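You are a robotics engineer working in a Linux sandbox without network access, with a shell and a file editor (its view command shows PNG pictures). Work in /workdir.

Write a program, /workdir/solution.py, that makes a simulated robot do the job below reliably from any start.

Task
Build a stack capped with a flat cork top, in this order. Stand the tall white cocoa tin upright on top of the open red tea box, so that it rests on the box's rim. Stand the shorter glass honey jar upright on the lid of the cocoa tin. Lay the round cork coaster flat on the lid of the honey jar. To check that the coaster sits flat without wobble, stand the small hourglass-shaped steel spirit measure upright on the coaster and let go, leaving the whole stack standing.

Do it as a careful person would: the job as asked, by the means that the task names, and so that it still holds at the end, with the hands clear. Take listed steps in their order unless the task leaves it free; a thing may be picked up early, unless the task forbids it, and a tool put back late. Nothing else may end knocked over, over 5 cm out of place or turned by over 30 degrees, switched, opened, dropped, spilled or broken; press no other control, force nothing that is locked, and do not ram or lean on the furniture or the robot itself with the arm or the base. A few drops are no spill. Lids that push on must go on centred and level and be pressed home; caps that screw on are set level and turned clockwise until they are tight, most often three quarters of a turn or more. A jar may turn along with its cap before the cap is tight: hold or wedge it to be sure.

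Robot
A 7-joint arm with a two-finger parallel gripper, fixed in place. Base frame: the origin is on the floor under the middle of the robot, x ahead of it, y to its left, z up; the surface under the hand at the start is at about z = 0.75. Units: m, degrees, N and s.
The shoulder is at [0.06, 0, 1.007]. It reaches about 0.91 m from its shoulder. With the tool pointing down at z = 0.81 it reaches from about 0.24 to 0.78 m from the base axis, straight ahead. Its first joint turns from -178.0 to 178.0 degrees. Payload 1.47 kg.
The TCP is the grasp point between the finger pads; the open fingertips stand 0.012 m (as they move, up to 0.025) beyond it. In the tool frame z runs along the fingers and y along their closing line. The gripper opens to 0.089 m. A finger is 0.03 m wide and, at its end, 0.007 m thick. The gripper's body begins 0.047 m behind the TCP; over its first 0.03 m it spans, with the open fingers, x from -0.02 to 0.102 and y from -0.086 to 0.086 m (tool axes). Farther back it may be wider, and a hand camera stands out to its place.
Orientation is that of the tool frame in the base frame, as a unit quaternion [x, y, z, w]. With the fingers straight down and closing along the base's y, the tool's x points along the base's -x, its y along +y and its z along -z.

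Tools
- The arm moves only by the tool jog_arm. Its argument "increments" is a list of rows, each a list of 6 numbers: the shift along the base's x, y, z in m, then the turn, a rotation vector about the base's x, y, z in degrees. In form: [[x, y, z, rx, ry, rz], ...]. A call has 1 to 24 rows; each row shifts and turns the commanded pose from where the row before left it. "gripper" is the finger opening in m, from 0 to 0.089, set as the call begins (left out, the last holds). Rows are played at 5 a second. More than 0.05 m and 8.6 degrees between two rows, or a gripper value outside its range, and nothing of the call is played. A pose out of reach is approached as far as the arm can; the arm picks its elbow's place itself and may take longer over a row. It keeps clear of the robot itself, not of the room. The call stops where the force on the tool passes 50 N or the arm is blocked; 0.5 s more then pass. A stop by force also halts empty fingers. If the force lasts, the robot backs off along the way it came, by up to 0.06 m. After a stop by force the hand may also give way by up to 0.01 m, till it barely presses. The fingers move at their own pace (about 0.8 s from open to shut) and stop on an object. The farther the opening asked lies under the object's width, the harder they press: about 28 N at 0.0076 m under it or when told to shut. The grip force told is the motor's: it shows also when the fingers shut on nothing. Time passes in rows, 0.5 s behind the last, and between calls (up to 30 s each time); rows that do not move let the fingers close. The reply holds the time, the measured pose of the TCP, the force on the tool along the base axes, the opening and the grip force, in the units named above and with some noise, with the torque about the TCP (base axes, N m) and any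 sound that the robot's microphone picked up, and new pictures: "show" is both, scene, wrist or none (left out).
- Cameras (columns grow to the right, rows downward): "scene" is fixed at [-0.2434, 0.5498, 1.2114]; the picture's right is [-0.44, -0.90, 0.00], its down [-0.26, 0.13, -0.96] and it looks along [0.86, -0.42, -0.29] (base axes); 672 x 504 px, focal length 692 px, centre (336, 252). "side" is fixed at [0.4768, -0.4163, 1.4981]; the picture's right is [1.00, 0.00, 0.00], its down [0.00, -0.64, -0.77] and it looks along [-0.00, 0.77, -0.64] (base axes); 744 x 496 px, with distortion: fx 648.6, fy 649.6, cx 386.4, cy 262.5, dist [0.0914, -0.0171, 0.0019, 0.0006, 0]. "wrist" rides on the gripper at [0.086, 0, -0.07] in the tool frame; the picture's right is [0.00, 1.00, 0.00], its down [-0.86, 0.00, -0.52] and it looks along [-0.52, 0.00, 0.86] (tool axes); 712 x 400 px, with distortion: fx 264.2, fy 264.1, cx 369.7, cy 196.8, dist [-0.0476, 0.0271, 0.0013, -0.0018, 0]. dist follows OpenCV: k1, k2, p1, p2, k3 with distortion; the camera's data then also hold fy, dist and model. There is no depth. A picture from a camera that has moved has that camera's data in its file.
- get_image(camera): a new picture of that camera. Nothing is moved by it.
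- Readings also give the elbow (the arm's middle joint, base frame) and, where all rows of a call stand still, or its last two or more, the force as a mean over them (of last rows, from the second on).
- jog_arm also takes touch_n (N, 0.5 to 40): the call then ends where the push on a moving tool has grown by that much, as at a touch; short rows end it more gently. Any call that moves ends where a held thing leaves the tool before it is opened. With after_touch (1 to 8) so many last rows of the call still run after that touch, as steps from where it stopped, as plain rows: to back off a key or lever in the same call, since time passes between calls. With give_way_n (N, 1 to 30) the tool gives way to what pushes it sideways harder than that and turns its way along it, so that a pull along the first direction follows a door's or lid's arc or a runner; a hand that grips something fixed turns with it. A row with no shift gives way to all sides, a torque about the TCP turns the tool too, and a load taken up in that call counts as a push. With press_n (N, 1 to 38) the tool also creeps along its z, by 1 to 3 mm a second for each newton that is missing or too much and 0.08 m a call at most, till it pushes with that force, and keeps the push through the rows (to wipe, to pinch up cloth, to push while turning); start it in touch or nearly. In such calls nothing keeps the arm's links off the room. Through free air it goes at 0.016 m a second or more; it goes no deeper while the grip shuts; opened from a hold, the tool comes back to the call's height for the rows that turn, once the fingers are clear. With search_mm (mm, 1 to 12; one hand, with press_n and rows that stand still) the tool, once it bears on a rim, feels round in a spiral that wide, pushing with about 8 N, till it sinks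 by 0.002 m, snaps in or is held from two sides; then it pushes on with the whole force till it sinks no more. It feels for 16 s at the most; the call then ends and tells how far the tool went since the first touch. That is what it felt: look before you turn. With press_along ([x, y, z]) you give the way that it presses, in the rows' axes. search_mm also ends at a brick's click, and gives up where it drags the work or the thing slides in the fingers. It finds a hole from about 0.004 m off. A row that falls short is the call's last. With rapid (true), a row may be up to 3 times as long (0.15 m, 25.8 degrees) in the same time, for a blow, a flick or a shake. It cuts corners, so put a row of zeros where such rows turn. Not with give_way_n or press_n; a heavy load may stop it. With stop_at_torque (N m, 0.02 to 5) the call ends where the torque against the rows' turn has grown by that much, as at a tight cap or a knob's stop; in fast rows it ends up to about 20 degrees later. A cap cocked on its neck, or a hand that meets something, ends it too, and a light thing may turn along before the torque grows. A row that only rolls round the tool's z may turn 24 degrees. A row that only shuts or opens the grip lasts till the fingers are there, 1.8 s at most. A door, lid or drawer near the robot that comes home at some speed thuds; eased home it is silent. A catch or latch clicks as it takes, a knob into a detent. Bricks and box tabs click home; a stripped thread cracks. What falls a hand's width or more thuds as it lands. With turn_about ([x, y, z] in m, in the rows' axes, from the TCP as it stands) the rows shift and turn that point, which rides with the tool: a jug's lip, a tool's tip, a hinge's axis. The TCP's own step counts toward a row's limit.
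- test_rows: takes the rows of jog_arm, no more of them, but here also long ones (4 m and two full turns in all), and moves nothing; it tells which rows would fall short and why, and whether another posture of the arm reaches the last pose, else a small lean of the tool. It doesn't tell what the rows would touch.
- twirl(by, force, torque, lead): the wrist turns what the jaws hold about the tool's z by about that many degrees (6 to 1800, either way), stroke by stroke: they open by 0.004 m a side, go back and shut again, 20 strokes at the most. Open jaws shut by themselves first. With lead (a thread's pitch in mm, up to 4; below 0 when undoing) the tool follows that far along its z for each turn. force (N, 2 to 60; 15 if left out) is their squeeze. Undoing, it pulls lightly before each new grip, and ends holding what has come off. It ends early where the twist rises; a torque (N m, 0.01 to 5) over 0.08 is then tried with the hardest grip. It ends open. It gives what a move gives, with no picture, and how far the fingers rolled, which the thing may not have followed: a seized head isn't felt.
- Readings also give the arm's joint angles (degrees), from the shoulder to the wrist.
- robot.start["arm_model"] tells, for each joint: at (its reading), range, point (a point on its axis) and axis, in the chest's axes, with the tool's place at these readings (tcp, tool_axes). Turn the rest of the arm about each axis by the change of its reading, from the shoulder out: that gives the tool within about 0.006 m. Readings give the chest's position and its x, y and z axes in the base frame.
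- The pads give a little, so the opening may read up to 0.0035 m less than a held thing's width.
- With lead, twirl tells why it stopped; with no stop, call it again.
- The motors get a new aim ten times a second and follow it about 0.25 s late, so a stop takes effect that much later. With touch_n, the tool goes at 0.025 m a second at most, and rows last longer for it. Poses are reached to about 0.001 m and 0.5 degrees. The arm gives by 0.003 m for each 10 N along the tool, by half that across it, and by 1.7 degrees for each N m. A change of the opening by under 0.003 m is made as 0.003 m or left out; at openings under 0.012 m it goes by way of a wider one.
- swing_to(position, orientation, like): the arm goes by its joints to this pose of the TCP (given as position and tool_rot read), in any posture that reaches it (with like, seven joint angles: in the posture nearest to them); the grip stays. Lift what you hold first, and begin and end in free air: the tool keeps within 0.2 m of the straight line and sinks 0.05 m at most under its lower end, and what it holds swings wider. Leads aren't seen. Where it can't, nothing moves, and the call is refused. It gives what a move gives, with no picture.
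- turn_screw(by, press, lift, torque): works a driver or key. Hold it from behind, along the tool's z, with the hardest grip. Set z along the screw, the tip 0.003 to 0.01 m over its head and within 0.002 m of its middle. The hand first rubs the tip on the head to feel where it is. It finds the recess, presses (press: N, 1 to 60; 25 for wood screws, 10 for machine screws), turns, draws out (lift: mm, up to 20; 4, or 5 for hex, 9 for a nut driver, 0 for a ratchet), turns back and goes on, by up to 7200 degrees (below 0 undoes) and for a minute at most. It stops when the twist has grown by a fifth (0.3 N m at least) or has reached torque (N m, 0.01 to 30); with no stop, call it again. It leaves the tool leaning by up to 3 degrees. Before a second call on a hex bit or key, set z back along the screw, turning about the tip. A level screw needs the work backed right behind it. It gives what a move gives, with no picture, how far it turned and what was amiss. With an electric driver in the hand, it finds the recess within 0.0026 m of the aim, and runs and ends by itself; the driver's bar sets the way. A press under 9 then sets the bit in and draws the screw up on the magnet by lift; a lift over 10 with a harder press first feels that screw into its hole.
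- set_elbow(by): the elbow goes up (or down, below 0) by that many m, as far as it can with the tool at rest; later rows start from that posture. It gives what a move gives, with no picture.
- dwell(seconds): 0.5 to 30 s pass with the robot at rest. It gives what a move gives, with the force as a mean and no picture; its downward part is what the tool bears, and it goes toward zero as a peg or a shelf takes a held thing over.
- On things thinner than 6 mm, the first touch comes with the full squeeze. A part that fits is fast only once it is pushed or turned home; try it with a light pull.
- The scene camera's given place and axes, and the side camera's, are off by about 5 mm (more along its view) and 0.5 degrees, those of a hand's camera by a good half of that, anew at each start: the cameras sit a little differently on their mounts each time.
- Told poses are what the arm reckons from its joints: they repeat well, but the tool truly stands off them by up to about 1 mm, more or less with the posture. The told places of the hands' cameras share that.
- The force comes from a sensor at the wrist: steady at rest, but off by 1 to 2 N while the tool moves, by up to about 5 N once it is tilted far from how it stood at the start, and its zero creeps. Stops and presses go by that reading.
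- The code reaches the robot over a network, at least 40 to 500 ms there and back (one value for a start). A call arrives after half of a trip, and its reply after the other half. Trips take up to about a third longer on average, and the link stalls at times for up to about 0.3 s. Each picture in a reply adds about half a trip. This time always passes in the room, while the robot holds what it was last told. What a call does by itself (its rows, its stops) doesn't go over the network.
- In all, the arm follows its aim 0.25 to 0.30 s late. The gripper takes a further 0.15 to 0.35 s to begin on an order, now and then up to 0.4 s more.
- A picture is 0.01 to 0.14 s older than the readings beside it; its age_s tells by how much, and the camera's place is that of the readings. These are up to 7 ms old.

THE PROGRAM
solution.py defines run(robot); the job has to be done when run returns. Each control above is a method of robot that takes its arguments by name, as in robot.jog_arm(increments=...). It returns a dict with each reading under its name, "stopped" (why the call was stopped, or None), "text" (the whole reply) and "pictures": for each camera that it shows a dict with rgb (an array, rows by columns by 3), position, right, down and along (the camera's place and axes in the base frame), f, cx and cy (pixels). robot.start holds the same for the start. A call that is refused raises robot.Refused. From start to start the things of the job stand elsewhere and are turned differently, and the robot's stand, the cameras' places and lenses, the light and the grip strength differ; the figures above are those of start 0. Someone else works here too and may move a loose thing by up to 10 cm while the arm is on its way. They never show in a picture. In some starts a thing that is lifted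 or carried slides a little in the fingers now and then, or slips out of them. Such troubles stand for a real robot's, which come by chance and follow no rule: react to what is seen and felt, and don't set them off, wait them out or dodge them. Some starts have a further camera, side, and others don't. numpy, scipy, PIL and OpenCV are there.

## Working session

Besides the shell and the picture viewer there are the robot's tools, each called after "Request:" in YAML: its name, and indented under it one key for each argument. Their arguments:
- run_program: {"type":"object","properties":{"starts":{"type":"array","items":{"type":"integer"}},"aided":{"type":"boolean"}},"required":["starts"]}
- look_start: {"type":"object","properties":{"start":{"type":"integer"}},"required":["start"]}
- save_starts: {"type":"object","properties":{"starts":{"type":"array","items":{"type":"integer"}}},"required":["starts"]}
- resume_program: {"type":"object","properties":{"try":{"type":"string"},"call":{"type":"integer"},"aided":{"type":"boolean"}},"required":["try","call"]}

Start 0 reads:
time: 0.0
position: [0.4088, 0.0903, 1.0915]
tool_rot: [-0.001, 1.0, 0.0, 0.0]
wrist_force: [0.0, 0.0, 0.0]
ft_torque: [0.0, 0.0, 0.0]
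opening: 0.0888
finger_force: 0.0
joint angles: [68.7, -32.2, -39.5, 117.9, -19.9, 88.2, -145.6]
elbow: [0.0471, -0.126, 1.2759]
chest position: [-0.0001, -0.0, 1.0071]
chest axes: [[1.0, 0.0004, 0.0], [-0.0004, 1.0, 0.0], [0.0, 0.0, 1.0]]
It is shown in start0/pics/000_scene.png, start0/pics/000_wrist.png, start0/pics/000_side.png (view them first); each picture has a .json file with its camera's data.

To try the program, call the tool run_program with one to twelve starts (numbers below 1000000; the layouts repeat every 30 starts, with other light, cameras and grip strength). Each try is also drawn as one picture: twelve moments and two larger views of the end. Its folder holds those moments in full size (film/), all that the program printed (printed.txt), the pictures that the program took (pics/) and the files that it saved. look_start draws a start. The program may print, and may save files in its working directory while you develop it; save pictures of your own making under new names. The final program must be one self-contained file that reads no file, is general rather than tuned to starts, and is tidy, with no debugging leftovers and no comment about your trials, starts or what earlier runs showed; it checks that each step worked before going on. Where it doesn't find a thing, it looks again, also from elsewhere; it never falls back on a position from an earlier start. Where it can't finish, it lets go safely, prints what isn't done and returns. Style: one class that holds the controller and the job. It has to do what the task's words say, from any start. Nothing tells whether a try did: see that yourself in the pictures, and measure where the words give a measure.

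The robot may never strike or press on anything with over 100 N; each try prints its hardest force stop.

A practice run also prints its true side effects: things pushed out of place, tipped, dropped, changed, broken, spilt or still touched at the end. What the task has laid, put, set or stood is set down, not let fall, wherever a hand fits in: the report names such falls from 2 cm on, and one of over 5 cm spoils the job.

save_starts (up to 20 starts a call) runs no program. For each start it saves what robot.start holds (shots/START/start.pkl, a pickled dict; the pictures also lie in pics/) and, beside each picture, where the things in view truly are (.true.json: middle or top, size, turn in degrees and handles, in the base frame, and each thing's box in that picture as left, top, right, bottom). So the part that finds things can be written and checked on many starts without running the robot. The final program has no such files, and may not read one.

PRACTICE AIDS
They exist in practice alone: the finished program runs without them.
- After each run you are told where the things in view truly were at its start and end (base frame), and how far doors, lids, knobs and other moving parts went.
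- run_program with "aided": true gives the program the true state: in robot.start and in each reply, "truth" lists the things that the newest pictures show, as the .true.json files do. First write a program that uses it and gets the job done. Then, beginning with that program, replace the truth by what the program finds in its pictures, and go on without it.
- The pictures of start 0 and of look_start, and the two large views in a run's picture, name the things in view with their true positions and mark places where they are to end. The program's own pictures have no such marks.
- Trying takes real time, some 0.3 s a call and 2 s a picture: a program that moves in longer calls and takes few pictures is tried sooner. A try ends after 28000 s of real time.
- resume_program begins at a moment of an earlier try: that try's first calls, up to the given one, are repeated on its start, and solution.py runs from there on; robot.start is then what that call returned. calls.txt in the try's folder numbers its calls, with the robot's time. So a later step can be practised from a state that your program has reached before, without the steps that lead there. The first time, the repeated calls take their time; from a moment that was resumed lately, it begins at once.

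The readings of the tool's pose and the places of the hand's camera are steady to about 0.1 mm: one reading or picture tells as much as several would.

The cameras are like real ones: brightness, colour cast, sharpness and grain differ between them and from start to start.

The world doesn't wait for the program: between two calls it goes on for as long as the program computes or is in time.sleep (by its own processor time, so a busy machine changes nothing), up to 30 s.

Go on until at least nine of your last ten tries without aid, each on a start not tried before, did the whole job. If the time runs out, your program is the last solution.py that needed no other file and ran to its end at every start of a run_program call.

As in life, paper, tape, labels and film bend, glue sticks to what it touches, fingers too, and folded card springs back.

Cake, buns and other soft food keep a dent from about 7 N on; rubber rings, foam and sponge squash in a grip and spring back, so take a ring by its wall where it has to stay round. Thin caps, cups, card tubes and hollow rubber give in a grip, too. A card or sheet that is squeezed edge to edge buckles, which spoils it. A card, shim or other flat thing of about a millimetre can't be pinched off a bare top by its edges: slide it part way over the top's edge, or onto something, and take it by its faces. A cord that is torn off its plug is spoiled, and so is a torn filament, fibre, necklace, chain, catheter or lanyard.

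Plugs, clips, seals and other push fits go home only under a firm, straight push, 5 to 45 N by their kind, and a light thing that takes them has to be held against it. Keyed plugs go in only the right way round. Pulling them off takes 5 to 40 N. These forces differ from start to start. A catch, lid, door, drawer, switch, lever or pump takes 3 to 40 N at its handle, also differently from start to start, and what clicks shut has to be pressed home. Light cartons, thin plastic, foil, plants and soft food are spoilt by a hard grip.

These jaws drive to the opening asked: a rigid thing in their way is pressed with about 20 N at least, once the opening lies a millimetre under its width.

```bash
cd /workdir; ls -laR . | head -50; cat start0/pics/*.json; nproc; free -g; python3 -c "import sys,numpy,scipy,cv2,PIL;print(sys.version,numpy.__version__,scipy.__version__,cv2.__version__)"; pip list 2>/dev/null
```

```text
.:
total 16
drwxr-xr-x  4 agent agent 4096 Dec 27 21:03 .
drwxr-xr-x 22 root  root  4096 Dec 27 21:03 ..
drwxr-xr-x  2 agent agent 4096 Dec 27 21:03 pics
drwxr-xr-x  3 agent agent 4096 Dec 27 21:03 start0

./pics:
total 8
drwxr-xr-x 2 agent agent 4096 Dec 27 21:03 .
drwxr-xr-x 4 agent agent 4096 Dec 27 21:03 ..

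./start0:
total 12
drwxr-xr-x 3 agent agent 4096 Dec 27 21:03 .
drwxr-xr-x 4 agent agent 4096 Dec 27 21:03 ..
drwxr-xr-x 2 agent agent 4096 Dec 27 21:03 pics

./start0/pics:
total 1420
drwxr-xr-x 2 agent agent   4096 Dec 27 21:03 .
drwxr-xr-x 3 agent agent   4096 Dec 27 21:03 ..
-rw-r--r-- 1 agent agent    200 Jan  1  1970 000_scene.json
-rw-r--r-- 1 agent agent 492463 Jan  1  1970 000_scene.png
-rw-r--r-- 1 agent agent    273 Jan  1  1970 000_side.json
-rw-r--r-- 1 agent agent 561648 Jan  1  1970 000_side.png
-rw-r--r-- 1 agent agent    272 Jan  1  1970 000_wrist.json
-rw-r--r-- 1 agent agent 372645 Jan  1  1970 000_wrist.png
{"position": [-0.2434, 0.5498, 1.2114], "right": [-0.4357, -0.9001, 0.0], "down": [-0.2618, 0.1267, -0.9568], "along": [0.8612, -0.4168, -0.2908], "f": 692.4, "cx": 336.0, "cy": 252.0, "age_s": 0.093}{"position": [0.4768, -0.4163, 1.4981], "right": [1.0, 0.0043, 0.0], "down": [0.0027, -0.6385, -0.7696], "along": [-0.0033, 0.7696, -0.6385], "f": 648.6, "cx": 386.4, "cy": 262.5, "fy": 649.6, "dist": [0.0914, -0.0171, 0.0019, 0.0006, 0], "model": "radial", "age_s": 0.114}{"position": [0.3217, 0.0914, 1.1608], "right": [-0.001, 1.0, -0.0006], "down": [0.8557, 0.0011, 0.5175], "along": [0.5175, -0.0, -0.8557], "f": 264.2, "cx": 369.7, "cy": 196.8, "fy": 264.1, "dist": [-0.0476, 0.0271, 0.0013, -0.0018, 0], "model": "radial", "age_s": 0.045}2
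               total        used        free      shared  buff/cache   available
Mem:               3           0           3           0           0           3
Swap:              0           0           0
3.13.15 (main, Aug  5 2026, 12:25:43) [GCC 15.3.0] 2.3.5 1.16.1 4.12.0
```

View /workdir/start0/pics/000_scene.png

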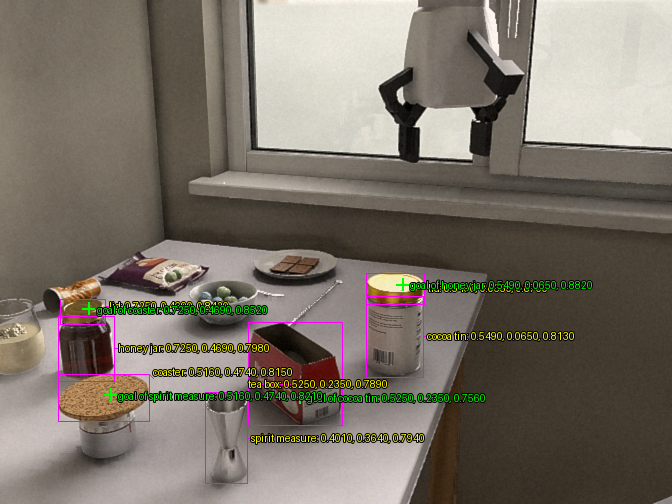

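View /workdir/start0/pics/000_wrist.png

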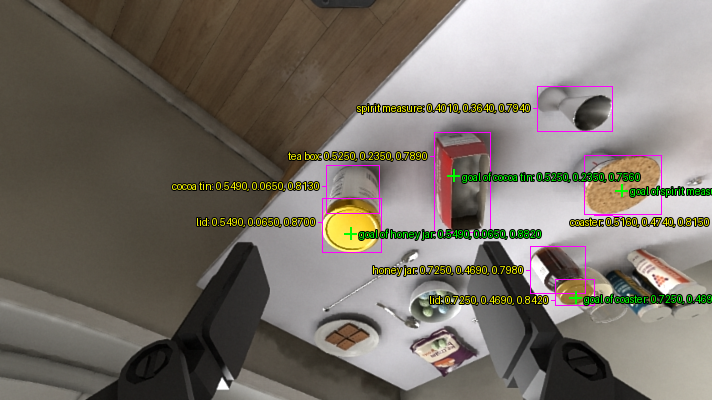

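View /workdir/start0/pics/000_side.png

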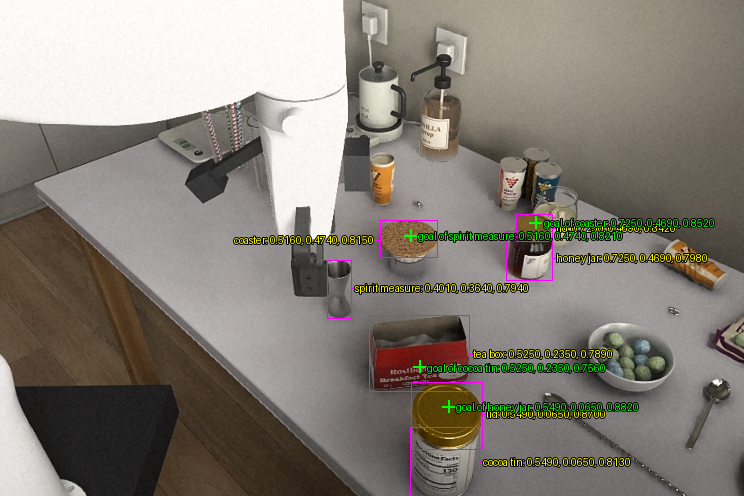

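Request:
save_starts:
  starts: [0,1,2,3,4,5,6,7,8,9,10,11,12,13,14,15,16,17,18,19]

```text
shots/0: start.pkl, pics/000_scene.true.json, pics/000_wrist.true.json, pics/000_side.true.json
shots/1: start.pkl, pics/000_scene.true.json, pics/000_wrist.true.json, pics/000_side.true.json
shots/2: start.pkl, pics/000_scene.true.json, pics/000_wrist.true.json, pics/000_side.true.json
shots/3: start.pkl, pics/000_scene.true.json, pics/000_wrist.true.json, pics/000_side.true.json
shots/4: start.pkl, pics/000_scene.true.json, pics/000_wrist.true.json, pics/000_side.true.json
shots/5: start.pkl, pics/000_scene.true.json, pics/000_wrist.true.json, pics/000_side.true.json
shots/6: start.pkl, pics/000_scene.true.json, pics/000_wrist.true.json, pics/000_side.true.json
shots/7: start.pkl, pics/000_scene.true.json, pics/000_wrist.true.json, pics/000_side.true.json
shots/8: start.pkl, pics/000_scene.true.json, pics/000_wrist.true.json, pics/000_side.true.json
shots/9: start.pkl, pics/000_scene.true.json, pics/000_wrist.true.json, pics/000_side.true.json
shots/10: start.pkl, pics/000_scene.true.json, pics/000_wrist.true.json, pics/000_side.true.json
shots/11: start.pkl, pics/000_scene.true.json, pics/000_wrist.true.json, pics/000_side.true.json
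shots/12: start.pkl, pics/000_scene.true.json, pics/000_wrist.true.json, pics/000_side.true.json
shots/13: start.pkl, pics/000_scene.true.json, pics/000_wrist.true.json, pics/000_side.true.json
shots/14: start.pkl, pics/000_scene.true.json, pics/000_wrist.true.json, pics/000_side.true.json
shots/15: start.pkl, pics/000_scene.true.json, pics/000_wrist.true.json, pics/000_side.true.json
shots/16: start.pkl, pics/000_scene.true.json, pics/000_wrist.true.json, pics/000_side.true.json
shots/17: start.pkl, pics/000_scene.true.json, pics/000_wrist.true.json, pics/000_side.true.json
shots/18: start.pkl, pics/000_scene.true.json, pics/000_wrist.true.json, pics/000_side.true.json
shots/19: start.pkl, pics/000_scene.true.json, pics/000_wrist.true.json, pics/000_side.true.json
```

```bash
cd /workdir; ls -R shots/0; cat shots/0/pics/*.true.json; python3 -c "
import pickle,pprint
d=pickle.load(open('shots/0/start.pkl','rb'))
for k,v in d.items():
    if k=='pictures':
        for c,p in v.items(): print(c,{a:(b if a!='rgb' else b.shape) for a,b in p.items()})
    else: print(k,v)
"
```

```text
shots/0:
pics
start.pkl

shots/0/pics:
000_scene.json
000_scene.png
000_scene.true.json
000_side.json
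000_side.png
000_side.true.json
000_wrist.json
000_wrist.png
000_wrist.true.json
{"time_s": 0.0, "things": [{"name": "cocoa tin", "centre": [0.549, 0.065, 0.813], "size": [0.078, 0.078, 0.126], "yaw": 96.0, "tilt": 0, "foot_top_z": [0.75, 0.876], "box": [366, 296, 423, 377]}, {"name": "tea box", "centre": [0.525, 0.235, 0.789], "size": [0.14, 0.066, 0.078], "yaw": 8.0, "tilt": 0, "foot_top_z": [0.75, 0.828], "box": [248, 322, 342, 425]}, {"name": "honey jar", "centre": [0.725, 0.469, 0.798], "size": [0.07, 0.07, 0.096], "yaw": 70.0, "tilt": 0, "foot_top_z": [0.75, 0.846], "box": [58, 316, 114, 381]}, {"name": "lid", "centre": [0.549, 0.065, 0.87], "size": [0.086, 0.086, 0.018], "yaw": 96.0, "tilt": 0, "foot_top_z": [0.861, 0.879], "box": [366, 273, 424, 304]}, {"name": "coaster", "centre": [0.516, 0.474, 0.815], "size": [0.1, 0.1, 0.006], "yaw": -45.0, "tilt": 0, "foot_top_z": [0.812, 0.818], "box": [58, 374, 149, 421]}, {"name": "lid", "centre": [0.725, 0.469, 0.842], "size": [0.06, 0.059, 0.014], "yaw": 70.0, "tilt": 0, "foot_top_z": [0.835, 0.849], "box": [60, 299, 105, 324]}, {"name": "spirit measure", "centre": [0.401, 0.364, 0.794], "size": [0.044, 0.042, 0.088], "yaw": -80.0, "tilt": 0, "foot_top_z": [0.75, 0.838], "box": [205, 392, 247, 483]}]}{"time_s": 0.0, "things": [{"name": "cocoa tin", "centre": [0.549, 0.065, 0.813], "size": [0.078, 0.078, 0.126], "yaw": 96.0, "tilt": 0, "foot_top_z": [0.75, 0.876], "box": [410, 427, 479, 502]}, {"name": "tea box", "centre": [0.525, 0.235, 0.789], "size": [0.14, 0.066, 0.078], "yaw": 8.0, "tilt": 0, "foot_top_z": [0.75, 0.828], "box": [369, 315, 469, 391]}, {"name": "honey jar", "centre": [0.725, 0.469, 0.798], "size": [0.07, 0.07, 0.096], "yaw": 70.0, "tilt": 0, "foot_top_z": [0.75, 0.846], "box": [506, 231, 552, 280]}, {"name":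 "lid", "centre": [0.549, 0.065, 0.87], "size": [0.086, 0.086, 0.018], "yaw": 96.0, "tilt": 0, "foot_top_z": [0.861, 0.879], "box": [411, 382, 482, 449]}, {"name": "coaster", "centre": [0.516, 0.474, 0.815], "size": [0.1, 0.1, 0.006], "yaw": -45.0, "tilt": 0, "foot_top_z": [0.812, 0.818], "box": [380, 220, 437, 257]}, {"name": "lid", "centre": [0.725, 0.469, 0.842], "size": [0.06, 0.059, 0.014], "yaw": 70.0, "tilt": 0, "foot_top_z": [0.835, 0.849], "box": [516, 214, 552, 241]}, {"name": "spirit measure", "centre": [0.401, 0.364, 0.794], "size": [0.044, 0.042, 0.088], "yaw": -80.0, "tilt": 0, "foot_top_z": [0.75, 0.838], "box": [327, 260, 351, 318]}]}{"time_s": 0.0, "things": [{"name": "cocoa tin", "centre": [0.549, 0.065, 0.813], "size": [0.078, 0.078, 0.126], "yaw": 96.0, "tilt": 0, "foot_top_z": [0.75, 0.876], "box": [326, 165, 379, 213]}, {"name": "tea box", "centre": [0.525, 0.235, 0.789], "size": [0.14, 0.066, 0.078], "yaw": 8.0, "tilt": 0, "foot_top_z": [0.75, 0.828], "box": [434, 132, 490, 232]}, {"name": "honey jar", "centre": [0.725, 0.469, 0.798], "size": [0.07, 0.07, 0.096], "yaw": 70.0, "tilt": 0, "foot_top_z": [0.75, 0.846], "box": [530, 246, 585, 293]}, {"name": "lid", "centre": [0.549, 0.065, 0.87], "size": [0.086, 0.086, 0.018], "yaw": 96.0, "tilt": 0, "foot_top_z": [0.861, 0.879], "box": [322, 198, 381, 252]}, {"name": "coaster", "centre": [0.516, 0.474, 0.815], "size": [0.1, 0.1, 0.006], "yaw": -45.0, "tilt": 0, "foot_top_z": [0.812, 0.818], "box": [584, 155, 661, 214]}, {"name": "lid", "centre": [0.725, 0.469, 0.842], "size": [0.06, 0.059, 0.014], "yaw": 70.0, "tilt": 0, "foot_top_z": [0.835, 0.849], "box": [555, 279, 594, 305]}, {"name": "spirit measure", "centre": [0.401, 0.364, 0.794], "size": [0.044, 0.042, 0.088], "yaw": -80.0, "tilt": 0, "foot_top_z":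 [0.75, 0.838], "box": [537, 86, 612, 131]}]}stopped None
text time: 0.0
position: [0.4088, 0.0903, 1.0915]
tool_rot: [-0.001, 1.0, 0.0, 0.0]
wrist_force: [0.0, 0.0, 0.0]
ft_torque: [0.0, 0.0, 0.0]
opening: 0.0888
finger_force: 0.0
joint angles: [68.7, -32.2, -39.5, 117.9, -19.9, 88.2, -145.6]
elbow: [0.0471, -0.126, 1.2759]
chest position: [-0.0001, -0.0, 1.0071]
chest axes: [[1.0, 0.0004, 0.0], [-0.0004, 1.0, 0.0], [0.0, 0.0, 1.0]]
time 0.0
position [0.4088, 0.0903, 1.0915]
tool_rot [-0.001, 1.0, 0.0, 0.0]
wrist_force [0.0, 0.0, 0.0]
ft_torque [0.0, 0.0, 0.0]
opening 0.0888
finger_force 0.0
joint angles [68.7, -32.2, -39.5, 117.9, -19.9, 88.2, -145.6]
elbow [0.0471, -0.126, 1.2759]
chest position [-0.0001, -0.0, 1.0071]
chest axes [[1.0, 0.0004, 0.0], [-0.0004, 1.0, 0.0], [0.0, 0.0, 1.0]]
scene {'position': array([-0.2434,  0.5498,  1.2114]), 'right': array([-0.4357, -0.9001,  0.    ]), 'down': array([-0.2618,  0.1267, -0.9568]), 'along': array([ 0.8612, -0.4168, -0.2908]), 'f': 692.4, 'cx': 336.0, 'cy': 252.0, 'age_s': 0.093, 'rgb': (504, 672, 3)}
wrist {'position': array([0.3217, 0.0914, 1.1608]), 'right': array([-1.e-03,  1.e+00, -6.e-04]), 'down': array([0.8557, 0.0011, 0.5175]), 'along': array([ 0.5175, -0.    , -0.8557]), 'f': 264.2, 'cx': 369.7, 'cy': 196.8, 'fy': 264.1, 'dist': array([-0.0476,  0.0271,  0.0013, -0.0018,  0.    ]), 'model': 'radial', 'age_s': 0.045, 'rgb': (400, 712, 3)}
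side {'position': array([ 0.4768, -0.4163,  1.4981]), 'right': array([1.    , 0.0043, 0.    ]), 'down': array([ 0.0027, -0.6385, -0.7696]), 'along': array([-0.0033,  0.7696, -0.6385]), 'f': 648.6, 'cx': 386.4, 'cy': 262.5, 'fy': 649.6, 'dist': array([ 0.0914, -0.0171,  0.0019,  0.0006,  0.    ]), 'model': 'radial', 'age_s': 0.114, 'rgb': (496, 744, 3)}
arm_model {'at': [68.67, -32.25, -39.5, 117.87, -19.88, 88.19, -145.6], 'range': [[-175.0, 175.0], [-116.0, 118.0], [-175.0, 175.0], [-3.0, 181.0], [-175.0, 175.0], [-95.0, 178.0], [-175.0, 175.0]], 'point': [[0.06, 0.0, 0.0], [0.06, 0.0, 0.0], [0.0031, -0.1456, 0.2478], [0.0467, -0.1259, 0.2694], [0.3458, 0.0473, 0.3315], [0.3458, 0.0473, 0.3315], [0.4085, 0.0902, 0.2345]], 'axis': [[0.0, 0.0, 1.0], [-0.9315, 0.3637, 0.0], [-0.1941, -0.497, 0.8457], [-0.523, 0.7818, 0.3394], [0.8244, 0.5652, -0.0314], [-0.5654, 0.8248, -0.0004], [0.0004, -0.0003, -1.0]], 'slides': [False, False, False, False, False, False, False], 'tcp': [0.4086, 0.0902, 0.0847], 'tool_axes': [[-1.0, -0.0007, -0.0004], [-0.0007, 1.0, -0.0003], [0.0004, -0.0003, -1.0]]}
```

Request:
save_starts:
  starts: [20,21,22,23,24,25,26,27,28,29,30,31,32,33,34,35,36,37,38,39]

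```text
shots/20: start.pkl, pics/000_scene.true.json, pics/000_wrist.true.json, pics/000_side.true.json
shots/21: start.pkl, pics/000_scene.true.json, pics/000_wrist.true.json, pics/000_side.true.json
shots/22: start.pkl, pics/000_scene.true.json, pics/000_wrist.true.json, pics/000_side.true.json
shots/23: start.pkl, pics/000_scene.true.json, pics/000_wrist.true.json, pics/000_side.true.json
shots/24: start.pkl, pics/000_scene.true.json, pics/000_wrist.true.json, pics/000_side.true.json
shots/25: start.pkl, pics/000_scene.true.json, pics/000_wrist.true.json, pics/000_side.true.json
shots/26: start.pkl, pics/000_scene.true.json, pics/000_wrist.true.json, pics/000_side.true.json
shots/27: start.pkl, pics/000_scene.true.json, pics/000_wrist.true.json, pics/000_side.true.json
shots/28: start.pkl, pics/000_scene.true.json, pics/000_wrist.true.json, pics/000_side.true.json
shots/29: start.pkl, pics/000_scene.true.json, pics/000_wrist.true.json, pics/000_side.true.json
shots/30: start.pkl, pics/000_scene.true.json, pics/000_wrist.true.json, pics/000_side.true.json
shots/31: start.pkl, pics/000_scene.true.json, pics/000_wrist.true.json, pics/000_side.true.json
shots/32: start.pkl, pics/000_scene.true.json, pics/000_wrist.true.json, pics/000_side.true.json
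shots/33: start.pkl, pics/000_scene.true.json, pics/000_wrist.true.json, pics/000_side.true.json
shots/34: start.pkl, pics/000_scene.true.json, pics/000_wrist.true.json, pics/000_side.true.json
shots/35: start.pkl, pics/000_scene.true.json, pics/000_wrist.true.json, pics/000_side.true.json
shots/36: start.pkl, pics/000_scene.true.json, pics/000_wrist.true.json, pics/000_side.true.json
shots/37: start.pkl, pics/000_scene.true.json, pics/000_wrist.true.json, pics/000_side.true.json
shots/38: start.pkl, pics/000_scene.true.json, pics/000_wrist.true.json, pics/000_side.true.json
shots/39: start.pkl, pics/000_scene.true.json, pics/000_wrist.true.json, pics/000_side.true.json
```

```bash
cd /workdir; cat > summ.py <<'E'
import pickle,json,glob,numpy as np
for s in range(40):
    d=pickle.load(open(f'shots/{s}/start.pkl','rb'))
    th={}
    seen={}
    for c in d['pictures']:
        t=json.load(open(f'shots/{s}/pics/000_{c}.true.json'))['things']
        for x in t:
            k=x['name']+(str(x['size'][0]) if x['name']=='lid' else '')
            th[k]=x; seen.setdefault(k,[]).append(c[:2])
    print(s,d['position'],d['tool_rot'],d['chest position'],[(c,p['rgb'].shape[:2],round(p['f']),np.round(p['position'],2).tolist()) for c,p in d['pictures'].items()])
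    for k in sorted(th):
        x=th[k]; print('    ',k,x['centre'],x['size'],x['yaw'],x['foot_top_z'],seen[k])
E
python3 summ.py > summ.txt; head -130 summ.txt
```

```text
0 [0.4088, 0.0903, 1.0915] [-0.001, 1.0, 0.0, 0.0] [-0.0001, -0.0, 1.0071] [('scene', (504, 672), 692, [-0.24, 0.55, 1.21]), ('wrist', (400, 712), 264, [0.32, 0.09, 1.16]), ('side', (496, 744), 649, [0.48, -0.42, 1.5])]
     coaster [0.516, 0.474, 0.815] [0.1, 0.1, 0.006] -45.0 [0.812, 0.818] ['sc', 'wr', 'si']
     cocoa tin [0.549, 0.065, 0.813] [0.078, 0.078, 0.126] 96.0 [0.75, 0.876] ['sc', 'wr', 'si']
     honey jar [0.725, 0.469, 0.798] [0.07, 0.07, 0.096] 70.0 [0.75, 0.846] ['sc', 'wr', 'si']
     lid0.06 [0.725, 0.469, 0.842] [0.06, 0.059, 0.014] 70.0 [0.835, 0.849] ['sc', 'wr', 'si']
     lid0.086 [0.549, 0.065, 0.87] [0.086, 0.086, 0.018] 96.0 [0.861, 0.879] ['sc', 'wr', 'si']
     spirit measure [0.401, 0.364, 0.794] [0.044, 0.042, 0.088] -80.0 [0.75, 0.838] ['sc', 'wr', 'si']
     tea box [0.525, 0.235, 0.789] [0.14, 0.066, 0.078] 8.0 [0.75, 0.828] ['sc', 'wr', 'si']
1 [0.447, -0.2005, 1.1259] [-0.001, 1.0, -0.001, 0.0] [0.0, -0.0002, 1.0068] [('scene', (504, 672), 602, [0.5, 0.64, 1.27]), ('wrist', (400, 712), 264, [0.36, -0.2, 1.2]), ('side', (496, 744), 580, [0.6, -0.61, 1.65])]
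     bar spoon [0.475, -0.36, 0.754] [0.29, 0.024, 0.007] 88.0 [0.75, 0.757] ['sc', 'wr', 'si']
     blue ice cream ball [0.58, -0.258, 0.767] [0.024, 0.024, 0.024] 110.0 [0.755, 0.779] ['sc', 'sc', 'wr', 'wr', 'si', 'si']
     coaster [0.55, 0.12, 0.815] [0.1, 0.1, 0.006] -90.0 [0.812, 0.818] ['sc', 'wr', 'si']
     cocoa tin [0.401, -0.404, 0.813] [0.078, 0.078, 0.126] 10.0 [0.75, 0.876] ['sc', 'wr', 'si']
     green ice cream ball [0.6, -0.27, 0.767] [0.024, 0.024, 0.024] -90.0 [0.755, 0.779] ['sc', 'sc', 'sc', 'sc', 'sc', 'wr', 'wr', 'wr', 'wr', 'wr', 'si', 'si', 'si', 'si', 'si']
     honey jar [0.688, -0.081, 0.798] [0.07, 0.07, 0.096] 176.0 [0.75, 0.846] ['sc', 'wr', 'si']
     lid0.06 [0.688, -0.081, 0.842] [0.06, 0.059, 0.014] 176.0 [0.835, 0.849] ['sc', 'wr', 'si']
     lid0.086 [0.401, -0.404, 0.87] [0.086, 0.086, 0.018] 10.0 [0.861, 0.879] ['sc', 'wr', 'si']
     small bowl [0.6, -0.27, 0.773] [0.116, 0.116, 0.047] -90.0 [0.75, 0.797] ['sc', 'wr', 'si']
     spirit measure [0.479, -0.009, 0.794] [0.044, 0.042, 0.088] 170.0 [0.75, 0.838] ['sc', 'wr', 'si']
     tea box [0.393, -0.209, 0.789] [0.14, 0.066, 0.078] 90.0 [0.75, 0.828] ['sc', 'wr', 'si']
2 [0.079, 0.4561, 1.1295] [0.0, 1.0, 0.0, 0.0] [0.0002, -0.0001, 1.007] [('scene', (504, 672), 596, [1.04, 0.2, 1.23]), ('wrist', (400, 712), 264, [-0.01, 0.46, 1.2]), ('side', (496, 744), 612, [0.34, 0.82, 1.58])]
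     coaster [0.481, 0.438, 0.815] [0.1, 0.1, 0.006] -45.0 [0.812, 0.818] ['sc', 'wr', 'si']
     cocoa tin [0.475, 0.174, 0.813] [0.078, 0.078, 0.126] 144.0 [0.75, 0.876] ['sc', 'wr', 'si']
     honey jar [0.528, 0.279, 0.798] [0.07, 0.07, 0.096] 96.0 [0.75, 0.846] ['sc', 'wr', 'si']
     lid0.06 [0.528, 0.279, 0.842] [0.06, 0.059, 0.014] 96.0 [0.835, 0.849] ['sc', 'wr', 'si']
     lid0.086 [0.475, 0.174, 0.87] [0.086, 0.086, 0.018] 144.0 [0.861, 0.879] ['sc', 'wr', 'si']
     mug [0.265, 0.612, 0.797] [0.116, 0.078, 0.095] 155.0 [0.75, 0.845] ['sc', 'wr', 'si']
     paper straw [0.136, 0.783, 0.858] [0.197, 0.006, 0.006] 31.0 [0.76, 0.957] ['sc', 'sc', 'sc', 'sc', 'sc', 'sc', 'sc', 'wr', 'wr', 'wr', 'wr', 'wr', 'wr', 'wr', 'si', 'si', 'si', 'si', 'si', 'si', 'si']
     spirit measure [0.155, 0.482, 0.794] [0.044, 0.042, 0.088] 14.0 [0.75, 0.838] ['sc', 'wr', 'si']
     tall glass [0.205, 0.7, 0.825] [0.064, 0.062, 0.15] -45.0 [0.75, 0.9] ['sc', 'wr', 'si']
     tea box [0.342, 0.204, 0.789] [0.14, 0.066, 0.078] 30.0 [0.75, 0.828] ['sc', 'wr', 'si']
3 [0.3741, 0.3056, 1.0828] [-0.002, 1.0, 0.0, 0.001] [0.0001, -0.0001, 1.0071] [('scene', (504, 672), 607, [0.33, -0.61, 1.33]), ('wrist', (400, 712), 264, [0.29, 0.3, 1.15]), ('side', (496, 744), 515, [-0.17, 0.48, 1.41])]
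     coaster [0.481, 0.439, 0.815] [0.1, 0.1, 0.006] -45.0 [0.812, 0.818] ['sc', 'wr', 'si']
     cocoa tin [0.641, -0.069, 0.813] [0.078, 0.078, 0.126] 83.0 [0.75, 0.876] ['sc', 'wr', 'si']Traceback (most recent call last):
  File "/workdir/summ.py", line 13, in <module>
    x=th[k]; print('    ',k,x['centre'],x['size'],x['yaw'],x['foot_top_z'],seen[k])
                                        ~^^^^^^^^
KeyError: 'size'
```

```bash
cd /workdir; cat > summ.py <<'E'
import pickle,json,glob,numpy as np
main=['coaster','cocoa tin','honey jar','spirit measure','tea box']
for s in range(40):
    d=pickle.load(open(f'shots/{s}/start.pkl','rb'))
    th={}
    seen={}
    for c in d['pictures']:
        t=json.load(open(f'shots/{s}/pics/000_{c}.true.json'))['things']
        for x in t:
            k=x['name']
            th[k]=x; seen.setdefault(k,[]).append(c[:2])
    print(s,d['position'],np.round(d['tool_rot'],2),[(c[:2],round(p['f']),np.round(p['position'],2).tolist()) for c,p in d['pictures'].items()])
    for k in main:
        if k not in th: print('   MISSING',k); continue
        x=th[k]; print('    ',k[:7],x.get('centre',x),x.get('size'),x.get('yaw'),'r=%.2f'%np.hypot(*x['centre'][:2]),''.join(seen[k]) if len(seen[k])<3 else '')
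    print('     other:',[k for k in th if k not in main+['lid']])
E
python3 summ.py > summ.txt; head -215 summ.txt
```

```text
0 [0.4088, 0.0903, 1.0915] [-0.  1.  0.  0.] [('sc', 692, [-0.24, 0.55, 1.21]), ('wr', 264, [0.32, 0.09, 1.16]), ('si', 649, [0.48, -0.42, 1.5])]
     coaster [0.516, 0.474, 0.815] [0.1, 0.1, 0.006] -45.0 r=0.70 
     cocoa t [0.549, 0.065, 0.813] [0.078, 0.078, 0.126] 96.0 r=0.55 
     honey j [0.725, 0.469, 0.798] [0.07, 0.07, 0.096] 70.0 r=0.86 
     spirit  [0.401, 0.364, 0.794] [0.044, 0.042, 0.088] -80.0 r=0.54 
     tea box [0.525, 0.235, 0.789] [0.14, 0.066, 0.078] 8.0 r=0.58 
     other: []
1 [0.447, -0.2005, 1.1259] [-0.  1. -0.  0.] [('sc', 602, [0.5, 0.64, 1.27]), ('wr', 264, [0.36, -0.2, 1.2]), ('si', 580, [0.6, -0.61, 1.65])]
     coaster [0.55, 0.12, 0.815] [0.1, 0.1, 0.006] -90.0 r=0.56 
     cocoa t [0.401, -0.404, 0.813] [0.078, 0.078, 0.126] 10.0 r=0.57 
     honey j [0.688, -0.081, 0.798] [0.07, 0.07, 0.096] 176.0 r=0.69 
     spirit  [0.479, -0.009, 0.794] [0.044, 0.042, 0.088] 170.0 r=0.48 
     tea box [0.393, -0.209, 0.789] [0.14, 0.066, 0.078] 90.0 r=0.45 
     other: ['blue ice cream ball', 'green ice cream ball', 'small bowl', 'bar spoon']
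2 [0.079, 0.4561, 1.1295] [0. 1. 0. 0.] [('sc', 596, [1.04, 0.2, 1.23]), ('wr', 264, [-0.01, 0.46, 1.2]), ('si', 612, [0.34, 0.82, 1.58])]
     coaster [0.481, 0.438, 0.815] [0.1, 0.1, 0.006] -45.0 r=0.65 
     cocoa t [0.475, 0.174, 0.813] [0.078, 0.078, 0.126] 144.0 r=0.51 
     honey j [0.528, 0.279, 0.798] [0.07, 0.07, 0.096] 96.0 r=0.60 
     spirit  [0.155, 0.482, 0.794] [0.044, 0.042, 0.088] 14.0 r=0.51 
     tea box [0.342, 0.204, 0.789] [0.14, 0.066, 0.078] 30.0 r=0.40 
     other: ['paper straw', 'mug', 'tall glass']
3 [0.3741, 0.3056, 1.0828] [-0.  1.  0.  0.] [('sc', 607, [0.33, -0.61, 1.33]), ('wr', 264, [0.29, 0.3, 1.15]), ('si', 515, [-0.17, 0.48, 1.41])]
     coaster [0.481, 0.439, 0.815] [0.1, 0.1, 0.006] -45.0 r=0.65 
     cocoa t [0.641, -0.069, 0.813] [0.078, 0.078, 0.126] 83.0 r=0.64 
     honey j [0.549, 0.207, 0.798] [0.07, 0.07, 0.096] -21.0 r=0.59 
     spirit  [0.319, 0.424, 0.794] [0.044, 0.042, 0.088] -31.0 r=0.53 
     tea box [0.327, 0.228, 0.789] [0.14, 0.066, 0.078] 156.0 r=0.40 
     other: ['dial', 'kitchen timer', 'mug', 'opened yoghurt bottle']
4 [0.2034, 0.4267, 1.1075] [0. 1. 0. 0.] [('sc', 488, [-0.29, 0.69, 1.34]), ('wr', 264, [0.12, 0.43, 1.18]), ('si', 590, [0.39, -0.58, 1.45])]
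     coaster [0.481, 0.439, 0.815] [0.1, 0.1, 0.006] -45.0 r=0.65 
     cocoa t [0.583, -0.105, 0.813] [0.078, 0.078, 0.126] -29.0 r=0.59 
     honey j [0.574, 0.193, 0.798] [0.07, 0.07, 0.096] 150.0 r=0.61 
     spirit  [0.131, 0.508, 0.794] [0.044, 0.042, 0.088] -134.0 r=0.52 
     tea box [0.399, 0.231, 0.789] [0.14, 0.066, 0.078] -110.0 r=0.46 
     other: ['mug', 'tall glass', 'paper straw', 'dial', 'kitchen timer']
5 [0.326, 0.2399, 1.1906] [-0.  1.  0.  0.] [('sc', 668, [0.51, 0.9, 1.16]), ('wr', 264, [0.24, 0.24, 1.26]), ('si', 606, [0.7, -0.55, 1.63])]
     coaster [0.6, 0.27, 0.815] [0.1, 0.1, 0.006] -90.0 r=0.66 
     cocoa t [0.389, -0.219, 0.813] [0.078, 0.078, 0.126] 174.0 r=0.45 
     honey j [0.763, 0.014, 0.798] [0.07, 0.07, 0.096] 64.0 r=0.76 
     spirit  [0.338, 0.228, 0.794] [0.044, 0.042, 0.088] -12.0 r=0.41 
     tea box [0.349, 0.109, 0.789] [0.14, 0.066, 0.078] 13.0 r=0.37 
     other: []
6 [0.4219, 0.2124, 1.1067] [0. 1. 0. 0.] [('sc', 547, [0.37, 1.02, 1.21]), ('wr', 264, [0.34, 0.21, 1.18]), ('si', 689, [0.34, -0.54, 1.53])]
     coaster [0.551, 0.439, 0.815] [0.1, 0.1, 0.006] -45.0 r=0.70 
     cocoa t [0.807, -0.067, 0.813] [0.078, 0.078, 0.126] -123.0 r=0.81 
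     honey j [0.727, 0.06, 0.798] [0.07, 0.07, 0.096] -54.0 r=0.73 
     spirit  [0.45, 0.552, 0.794] [0.044, 0.042, 0.088] 26.0 r=0.71 
     tea box [0.487, 0.195, 0.789] [0.14, 0.066, 0.078] 158.0 r=0.52 
     other: ['dial', 'kitchen timer']
7 [0.4258, 0.3213, 1.0881] [0. 1. 0. 0.] [('sc', 617, [0.01, 1.06, 1.32]), ('wr', 264, [0.34, 0.32, 1.16]), ('si', 689, [-0.33, 1.13, 2.23])]
     coaster [0.481, 0.438, 0.815] [0.1, 0.1, 0.006] -45.0 r=0.65 
     cocoa t [0.479, 0.074, 0.813] [0.078, 0.078, 0.126] -114.0 r=0.48 
     honey j [0.701, 0.359, 0.798] [0.07, 0.07, 0.096] 110.0 r=0.79 
     spirit  [0.113, 0.468, 0.794] [0.044, 0.042, 0.088] -107.0 r=0.48 
     tea box [0.463, 0.267, 0.789] [0.14, 0.066, 0.078] -124.0 r=0.53 
     other: ['dial', 'kitchen timer', 'opened yoghurt bottle', 'mug']
8 [0.1076, 0.429, 1.1388] [0. 1. 0. 0.] [('sc', 679, [0.93, -0.23, 1.33]), ('wr', 264, [0.02, 0.43, 1.21]), ('si', 689, [0.48, -0.53, 1.83])]
     coaster [0.516, 0.474, 0.815] [0.1, 0.1, 0.006] -45.0 r=0.70 
     cocoa t [0.588, 0.173, 0.813] [0.078, 0.078, 0.126] 71.0 r=0.61 
     honey j [0.678, 0.359, 0.798] [0.07, 0.07, 0.096] 118.0 r=0.77 
     spirit  [0.469, 0.55, 0.794] [0.044, 0.042, 0.088] 142.0 r=0.72 
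     tea box [0.336, 0.286, 0.789] [0.14, 0.066, 0.078] 0.0 r=0.44 
     other: []
9 [0.3937, 0.0403, 1.0822] [-0.  1.  0.  0.] [('sc', 620, [0.54, -0.46, 1.15]), ('wr', 264, [0.31, 0.04, 1.15]), ('si', 548, [0.27, 0.94, 1.67])]
     coaster [0.481, 0.509, 0.815] [0.1, 0.1, 0.006] -45.0 r=0.70 
     cocoa t [0.52, 0.177, 0.813] [0.078, 0.078, 0.126] -165.0 r=0.55 
     honey j [0.713, 0.464, 0.798] [0.07, 0.07, 0.096] 176.0 r=0.85 
     spirit  [0.195, 0.591, 0.794] [0.044, 0.042, 0.088] 102.0 r=0.62 
     tea box [0.315, 0.344, 0.789] [0.14, 0.066, 0.078] -12.0 r=0.47 
     other: []
10 [0.1611, 0.4066, 1.1243] [0. 1. 0. 0.] [('sc', 692, [-1.29, 1.35, 1.32]), ('wr', 264, [0.08, 0.41, 1.19]), ('si', 535, [0.23, 0.8, 1.6])]
     coaster [0.516, 0.474, 0.815] [0.1, 0.1, 0.006] -45.0 r=0.70 
     cocoa t [0.595, 0.013, 0.813] [0.078, 0.078, 0.126] -73.0 r=0.60 
     honey j [0.661, 0.424, 0.798] [0.07, 0.07, 0.096] -164.0 r=0.79 
     spirit  [0.316, 0.435, 0.794] [0.044, 0.042, 0.088] 154.0 r=0.54 
     tea box [0.498, 0.226, 0.789] [0.14, 0.066, 0.078] -98.0 r=0.55 
     other: ['mug']
11 [0.3912, 0.0129, 1.1403] [0. 1. 0. 0.] [('sc', 638, [0.16, 0.93, 1.17]), ('wr', 264, [0.31, 0.01, 1.21]), ('si', 555, [0.02, 0.44, 1.6])]
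     coaster [0.551, 0.439, 0.815] [0.1, 0.1, 0.006] -45.0 r=0.70 
     cocoa t [0.571, 0.082, 0.813] [0.078, 0.078, 0.126] 108.0 r=0.58 
     honey j [0.684, 0.36, 0.798] [0.07, 0.07, 0.096] -116.0 r=0.77 
     spirit  [0.322, 0.373, 0.794] [0.044, 0.042, 0.088] -18.0 r=0.49 
     tea box [0.49, 0.319, 0.789] [0.14, 0.066, 0.078] 118.0 r=0.58 
     other: []
12 [0.1894, 0.472, 1.1384] [0. 1. 0. 0.] [('sc', 557, [-0.11, 0.91, 1.27]), ('wr', 264, [0.1, 0.47, 1.21]), ('si', 562, [0.62, -0.16, 1.66])]
     coaster [0.481, 0.509, 0.815] [0.1, 0.1, 0.006] -45.0 r=0.70 
     cocoa t [0.616, 0.111, 0.813] [0.078, 0.078, 0.126] -116.0 r=0.63 
     honey j [0.727, 0.447, 0.798] [0.07, 0.07, 0.096] -24.0 r=0.85 
     spirit  [0.15, 0.461, 0.794] [0.044, 0.042, 0.088] -115.0 r=0.48 
     tea box [0.407, 0.266, 0.789] [0.14, 0.066, 0.078] 96.0 r=0.49 
     other: ['mug', 'tall glass', 'paper straw', 'dial']
13 [0.1286, 0.3824, 1.162] [ 0.  1. -0.  0.] [('sc', 692, [0.39, -0.51, 1.18]), ('wr', 264, [0.04, 0.38, 1.23]), ('si', 689, [0.51, -0.4, 1.93])]
     coaster [0.445, 0.474, 0.815] [0.1, 0.1, 0.006] -45.0 r=0.65 
     cocoa t [0.372, 0.143, 0.813] [0.078, 0.078, 0.126] -28.0 r=0.40 
     honey j [0.587, 0.364, 0.798] [0.07, 0.07, 0.096] 46.0 r=0.69 
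     spirit  [0.119, 0.507, 0.794] [0.044, 0.042, 0.088] 98.0 r=0.52 
     tea box [0.281, 0.224, 0.789] [0.14, 0.066, 0.078] -125.0 r=0.36 
     other: []
14 [0.0342, 0.4615, 1.1783] [0. 1. 0. 0.] [('sc', 673, [0.44, -0.39, 1.17]), ('wr', 264, [-0.05, 0.46, 1.25]), ('si', 659, [0.49, -0.04, 1.68])]
     coaster [0.481, 0.509, 0.815] [0.1, 0.1, 0.006] -45.0 r=0.70 
     cocoa t [0.477, 0.255, 0.813] [0.078, 0.078, 0.126] 169.0 r=0.54 
     honey j [0.681, 0.511, 0.798] [0.07, 0.07, 0.096] -150.0 r=0.85 
     spirit  [0.225, 0.335, 0.794] [0.044, 0.042, 0.088] -60.0 r=0.40 
     tea box [0.403, 0.388, 0.789] [0.14, 0.066, 0.078] 8.0 r=0.56 
     other: []
15 [0.3597, 0.0744, 1.0862] [0. 1. 0. 0.] [('sc', 665, [0.11, 0.89, 1.28]), ('wr', 264, [0.27, 0.07, 1.16]), ('si', 689, [-0.29, 0.62, 1.79])]
     coaster [0.551, 0.439, 0.815] [0.1, 0.1, 0.006] -45.0 r=0.70 
     cocoa t [0.446, 0.1, 0.813] [0.078, 0.078, 0.126] 39.0 r=0.46 
     honey j [0.663, 0.318, 0.798] [0.07, 0.07, 0.096] 37.0 r=0.74 
     spirit  [0.387, 0.295, 0.794] [0.044, 0.042, 0.088] -80.0 r=0.49 
     tea box [0.541, 0.257, 0.789] [0.14, 0.066, 0.078] -121.0 r=0.60 
     other: []
16 [0.059, 0.5099, 1.0889] [0. 1. 0. 0.] [('sc', 690, [0.3, -0.45, 1.35]), ('wr', 264, [-0.03, 0.51, 1.16]), ('si', 531, [0.99, 0.28, 1.56])]
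     coaster [0.375, 0.545, 0.815] [0.1, 0.1, 0.006] -45.0 r=0.66 
     cocoa t [0.42, 0.118, 0.813] [0.078, 0.078, 0.126] 107.0 r=0.44 
     honey j [0.628, 0.47, 0.798] [0.07, 0.07, 0.096] 147.0 r=0.78 
     spirit  [0.188, 0.375, 0.794] [0.044, 0.042, 0.088] -156.0 r=0.42 
     tea box [0.357, 0.311, 0.789] [0.14, 0.066, 0.078] 157.0 r=0.47 
     other: ['mug', 'tall glass', 'paper straw', 'dial']
17 [0.1862, 0.4238, 1.1491] [0. 1. 0. 0.] [('sc', 619, [1.14, 0.14, 1.32]), ('wr', 264, [0.1, 0.42, 1.22]), ('si', 658, [0.7, -0.28, 1.52])]
     coaster [0.445, 0.474, 0.815] [0.1, 0.1, 0.006] -45.0 r=0.65 
     cocoa t [0.379, 0.167, 0.813] [0.078, 0.078, 0.126] 54.0 r=0.41 
     honey j [0.655, 0.429, 0.798] [0.07, 0.07, 0.096] 32.0 r=0.78 
     spirit  [0.287, 0.378, 0.794] [0.044, 0.042, 0.088] -87.0 r=0.47 
     tea box [0.514, 0.204, 0.789] [0.14, 0.066, 0.078] 112.0 r=0.55 
     other: ['mug', 'dial']
18 [0.4511, 0.1029, 1.1606] [0. 1. 0. 0.] [('sc', 636, [0.42, -0.55, 1.14]), ('wr', 264, [0.37, 0.1, 1.23]), ('si', 534, [0.17, 0.66, 1.64])]
     coaster [0.516, 0.403, 0.815] [0.1, 0.1, 0.006] -45.0 r=0.65 
     cocoa t [0.443, 0.061, 0.813] [0.078, 0.078, 0.126] 107.0 r=0.45 
     honey j [0.556, 0.123, 0.798] [0.07, 0.07, 0.096] 90.0 r=0.57 
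     spirit  [0.232, 0.456, 0.794] [0.044, 0.042, 0.088] 179.0 r=0.51 
     tea box [0.283, 0.253, 0.789] [0.14, 0.066, 0.078] -38.0 r=0.38 
     other: []
19 [0.1307, 0.3575, 1.1613] [0. 1. 0. 0.] [('sc', 692, [0.49, -0.53, 1.29]), ('wr', 264, [0.05, 0.36, 1.23]), ('si', 475, [0.74, -0.05, 1.67])]
     coaster [0.445, 0.474, 0.815] [0.1, 0.1, 0.006] -45.0 r=0.65 
     cocoa t [0.59, 0.085, 0.813] [0.078, 0.078, 0.126] -152.0 r=0.60 
     honey j [0.581, 0.253, 0.798] [0.07, 0.07, 0.096] -176.0 r=0.63 
     spirit  [0.103, 0.397, 0.794] [0.044, 0.042, 0.088] -34.0 r=0.41 
     tea box [0.408, 0.108, 0.789] [0.14, 0.066, 0.078] -156.0 r=0.42 
     other: []
20 [0.1325, 0.4344, 1.1615] [-0.  1.  0.  0.] [('sc', 684, [0.43, -0.58, 1.29]), ('wr', 264, [0.05, 0.44, 1.23]), ('si', 525, [1.05, -0.13, 1.45])]
     coaster [0.481, 0.439, 0.815] [0.1, 0.1, 0.006] -45.0 r=0.65 
     cocoa t [0.614, -0.025, 0.813] [0.078, 0.078, 0.126] 23.0 r=0.61 
     honey j [0.611, 0.354, 0.798] [0.07, 0.07, 0.096] -15.0 r=0.71 
     spirit  [0.162, 0.458, 0.794] [0.044, 0.042, 0.088] -146.0 r=0.49 
     tea box [0.501, 0.186, 0.789] [0.14, 0.066, 0.078] -149.0 r=0.53 
     other: ['mug', 'paper straw', 'tall glass']
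21 [0.147, 0.413, 1.1392] [0. 1. 0. 0.] [('sc', 692, [0.1, -0.81, 1.46]), ('wr', 264, [0.06, 0.41, 1.21]), ('si', 689, [0.11, -0.88, 2.07])]
     coaster [0.481, 0.438, 0.815] [0.1, 0.1, 0.006] -45.0 r=0.65 
     cocoa t [0.603, 0.033, 0.813] [0.078, 0.078, 0.126] 24.0 r=0.60 
     honey j [0.527, 0.303, 0.798] [0.07, 0.07, 0.096] -66.0 r=0.61 
     spirit  [0.181, 0.376, 0.794] [0.044, 0.042, 0.088] -46.0 r=0.42 
     tea box [0.34, 0.203, 0.789] [0.14, 0.066, 0.078] 9.0 r=0.40 
     other: ['mug', 'paper straw', 'tall glass']
22 [0.3909, -0.0189, 1.1023] [0. 1. 0. 0.] [('sc', 676, [0.4, -0.63, 1.19]), ('wr', 264, [0.3, -0.02, 1.17]), ('si', 605, [0.84, -0.22, 1.64])]
     coaster [0.551, 0.439, 0.815] [0.1, 0.1, 0.006] -45.0 r=0.70 
     cocoa t [0.629, -0.028, 0.813] [0.078, 0.078, 0.126] -55.0 r=0.63 
     honey j [0.663, 0.245, 0.798] [0.07, 0.07, 0.096] -53.0 r=0.71 
     spirit  [0.465, 0.501, 0.794] [0.044, 0.042, 0.088] -145.0 r=0.68 
     tea box [0.484, 0.249, 0.789] [0.14, 0.066, 0.078] -175.0 r=0.54 
     other: []
23 [0.3902, 0.03, 1.1809] [0. 1. 0. 0.] [('sc', 582, [-0.2, 0.6, 1.2]), ('wr', 264, [0.31, 0.03, 1.25]), ('si', 615, [1.04, -0.13, 1.42])]
     coaster [0.551, 0.509, 0.815] [0.1, 0.1, 0.006] -45.0 r=0.75 
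     cocoa t [0.683, 0.123, 0.813] [0.078, 0.078, 0.126] 69.0 r=0.69 
     honey j [0.563, 0.174, 0.798] [0.07, 0.07, 0.096] -152.0 r=0.59 
     spirit  [0.352, 0.509, 0.794] [0.044, 0.042, 0.088] -44.0 r=0.62 
     tea box [0.457, 0.27, 0.789] [0.14, 0.066, 0.078] 122.0 r=0.53 
     other: []
24 [0.3341, 0.3201, 1.1487] [0. 1. 0. 0.] [('sc', 685, [0.4, -0.58, 1.26]), ('wr', 264, [0.25, 0.32, 1.22]), ('si', 689, [0.34, -0.57, 1.86])]
     coaster [0.516, 0.474, 0.815] [0.1, 0.1, 0.006] -45.0 r=0.70 
     cocoa t [0.764, -0.047, 0.813] [0.078, 0.078, 0.126] 55.0 r=0.77 
     honey j [0.69, 0.318, 0.798] [0.07, 0.07, 0.096] -38.0 r=0.76 
     spirit  [0.352, 0.192, 0.794] [0.044, 0.042, 0.088] -55.0 r=0.40 
     tea box [0.551, 0.265, 0.789] [0.14, 0.066, 0.078] -55.0 r=0.61 
     other: ['dial', 'kitchen timer']
25 [0.3811, 0.0907, 1.1352] [0. 1. 0. 0.] [('sc', 692, [-0.68, 0.83, 1.22]), ('wr', 264, [0.3, 0.09, 1.2]), ('si', 689, [-0.81, 0.73, 2.0])]
     coaster [0.55, 0.52, 0.815] [0.1, 0.1, 0.006] -90.0 r=0.76 
     cocoa t [0.325, 0.076, 0.813] [0.078, 0.078, 0.126] 48.0 r=0.33 
     honey j [0.764, 0.213, 0.798] [0.07, 0.07, 0.096] -54.0 r=0.79 
     spirit  [0.411, 0.521, 0.794] [0.044, 0.042, 0.088] -51.0 r=0.66 
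     tea box [0.321, 0.386, 0.789] [0.14, 0.066, 0.078] -119.0 r=0.50 
     other: ['bar spoon', 'blue ice cream ball', 'green ice cream ball', 'small bowl']
26 [0.4167, -0.051, 1.0963] [0. 1. 0. 0.] [('sc', 614, [-0.25, 0.42, 1.29]), ('wr', 264, [0.33, -0.05, 1.17]), ('si', 538, [0.51, 0.9, 1.51])]
     coaster [0.587, 0.474, 0.815] [0.1, 0.1, 0.006] -45.0 r=0.75 
     cocoa t [0.643, 0.029, 0.813] [0.078, 0.078, 0.126] 48.0 r=0.64 
     honey j [0.677, 0.41, 0.798] [0.07, 0.07, 0.096] -112.0 r=0.79 
     spirit  [0.473, 0.514, 0.794] [0.044, 0.042, 0.088] 111.0 r=0.70 
     tea box [0.353, 0.342, 0.789] [0.14, 0.066, 0.078] -52.0 r=0.49 
     other: []
27 [0.2378, 0.2931, 1.0981] [0. 1. 0. 0.] [('sc', 663, [0.16, -0.54, 1.13]), ('wr', 264, [0.15, 0.29, 1.17]), ('si', 689, [0.2, -0.52, 1.88])]
     coaster [0.516, 0.474, 0.815] [0.1, 0.1, 0.006] -45.0 r=0.70 
     cocoa t [0.651, -0.021, 0.813] [0.078, 0.078, 0.126] -46.0 r=0.65 
     honey j [0.527, 0.121, 0.798] [0.07, 0.07, 0.096] 145.0 r=0.54 
     spirit  [0.246, 0.364, 0.794] [0.044, 0.042, 0.088] -40.0 r=0.44 
     tea box [0.411, 0.274, 0.789] [0.14, 0.066, 0.078] -25.0 r=0.49 
     other: ['dial']
28 [0.3652, 0.2544, 1.1767] [-0.  1.  0.  0.] [('sc', 692, [0.27, -0.49, 1.22]), ('wr', 264, [0.28, 0.25, 1.25]), ('si', 689, [0.62, -0.54, 1.83])]
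     coaster [0.551, 0.509, 0.815] [0.1, 0.1, 0.006] -45.0 r=0.75 
     cocoa t [0.452, 0.195, 0.813] [0.078, 0.078, 0.126] 157.0 r=0.49 
     honey j [0.663, 0.17, 0.798] [0.07, 0.07, 0.096] 121.0 r=0.68 
     spirit  [0.352, 0.248, 0.794] [0.044, 0.042, 0.088] 150.0 r=0.43 
     tea box [0.699, 0.451, 0.789] [0.14, 0.066, 0.078] -46.0 r=0.83 
     other: []
29 [0.4086, 0.2818, 1.1034] [-0.  1.  0.  0.] [('sc', 692, [-0.44, 1.09, 1.46]), ('wr', 264, [0.32, 0.28, 1.17]), ('si', 526, [-0.21, 0.49, 1.61])]
     coaster [0.481, 0.509, 0.815] [0.1, 0.1, 0.006] -45.0 r=0.70 
     cocoa t [0.599, 0.097, 0.813] [0.078, 0.078, 0.126] -81.0 r=0.61 
     honey j [0.613, 0.253, 0.798] [0.07, 0.07, 0.096] 137.0 r=0.66 
     spirit  [0.155, 0.6, 0.794] [0.044, 0.042, 0.088] 165.0 r=0.62 
     tea box [0.443, 0.153, 0.789] [0.14, 0.066, 0.078] 18.0 r=0.47 
     other: ['dial', 'kitchen timer']
30 [0.3896, -0.0439, 1.1332] [-0.  1.  0.  0.] [('sc', 692, [0.46, -0.52, 1.31]), ('wr', 264, [0.3, -0.04, 1.2]), ('si', 594, [0.32, 0.96, 1.41])]
     coaster [0.516, 0.474, 0.815] [0.1, 0.1, 0.006] -45.0 r=0.70 
     cocoa t [0.549, 0.065, 0.813] [0.078, 0.078, 0.126] 96.0 r=0.55 
     honey j [0.725, 0.469, 0.798] [0.07, 0.07, 0.096] 70.0 r=0.86 
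     spirit  [0.401, 0.364, 0.794] [0.044, 0.042, 0.088] -80.0 r=0.54 
```

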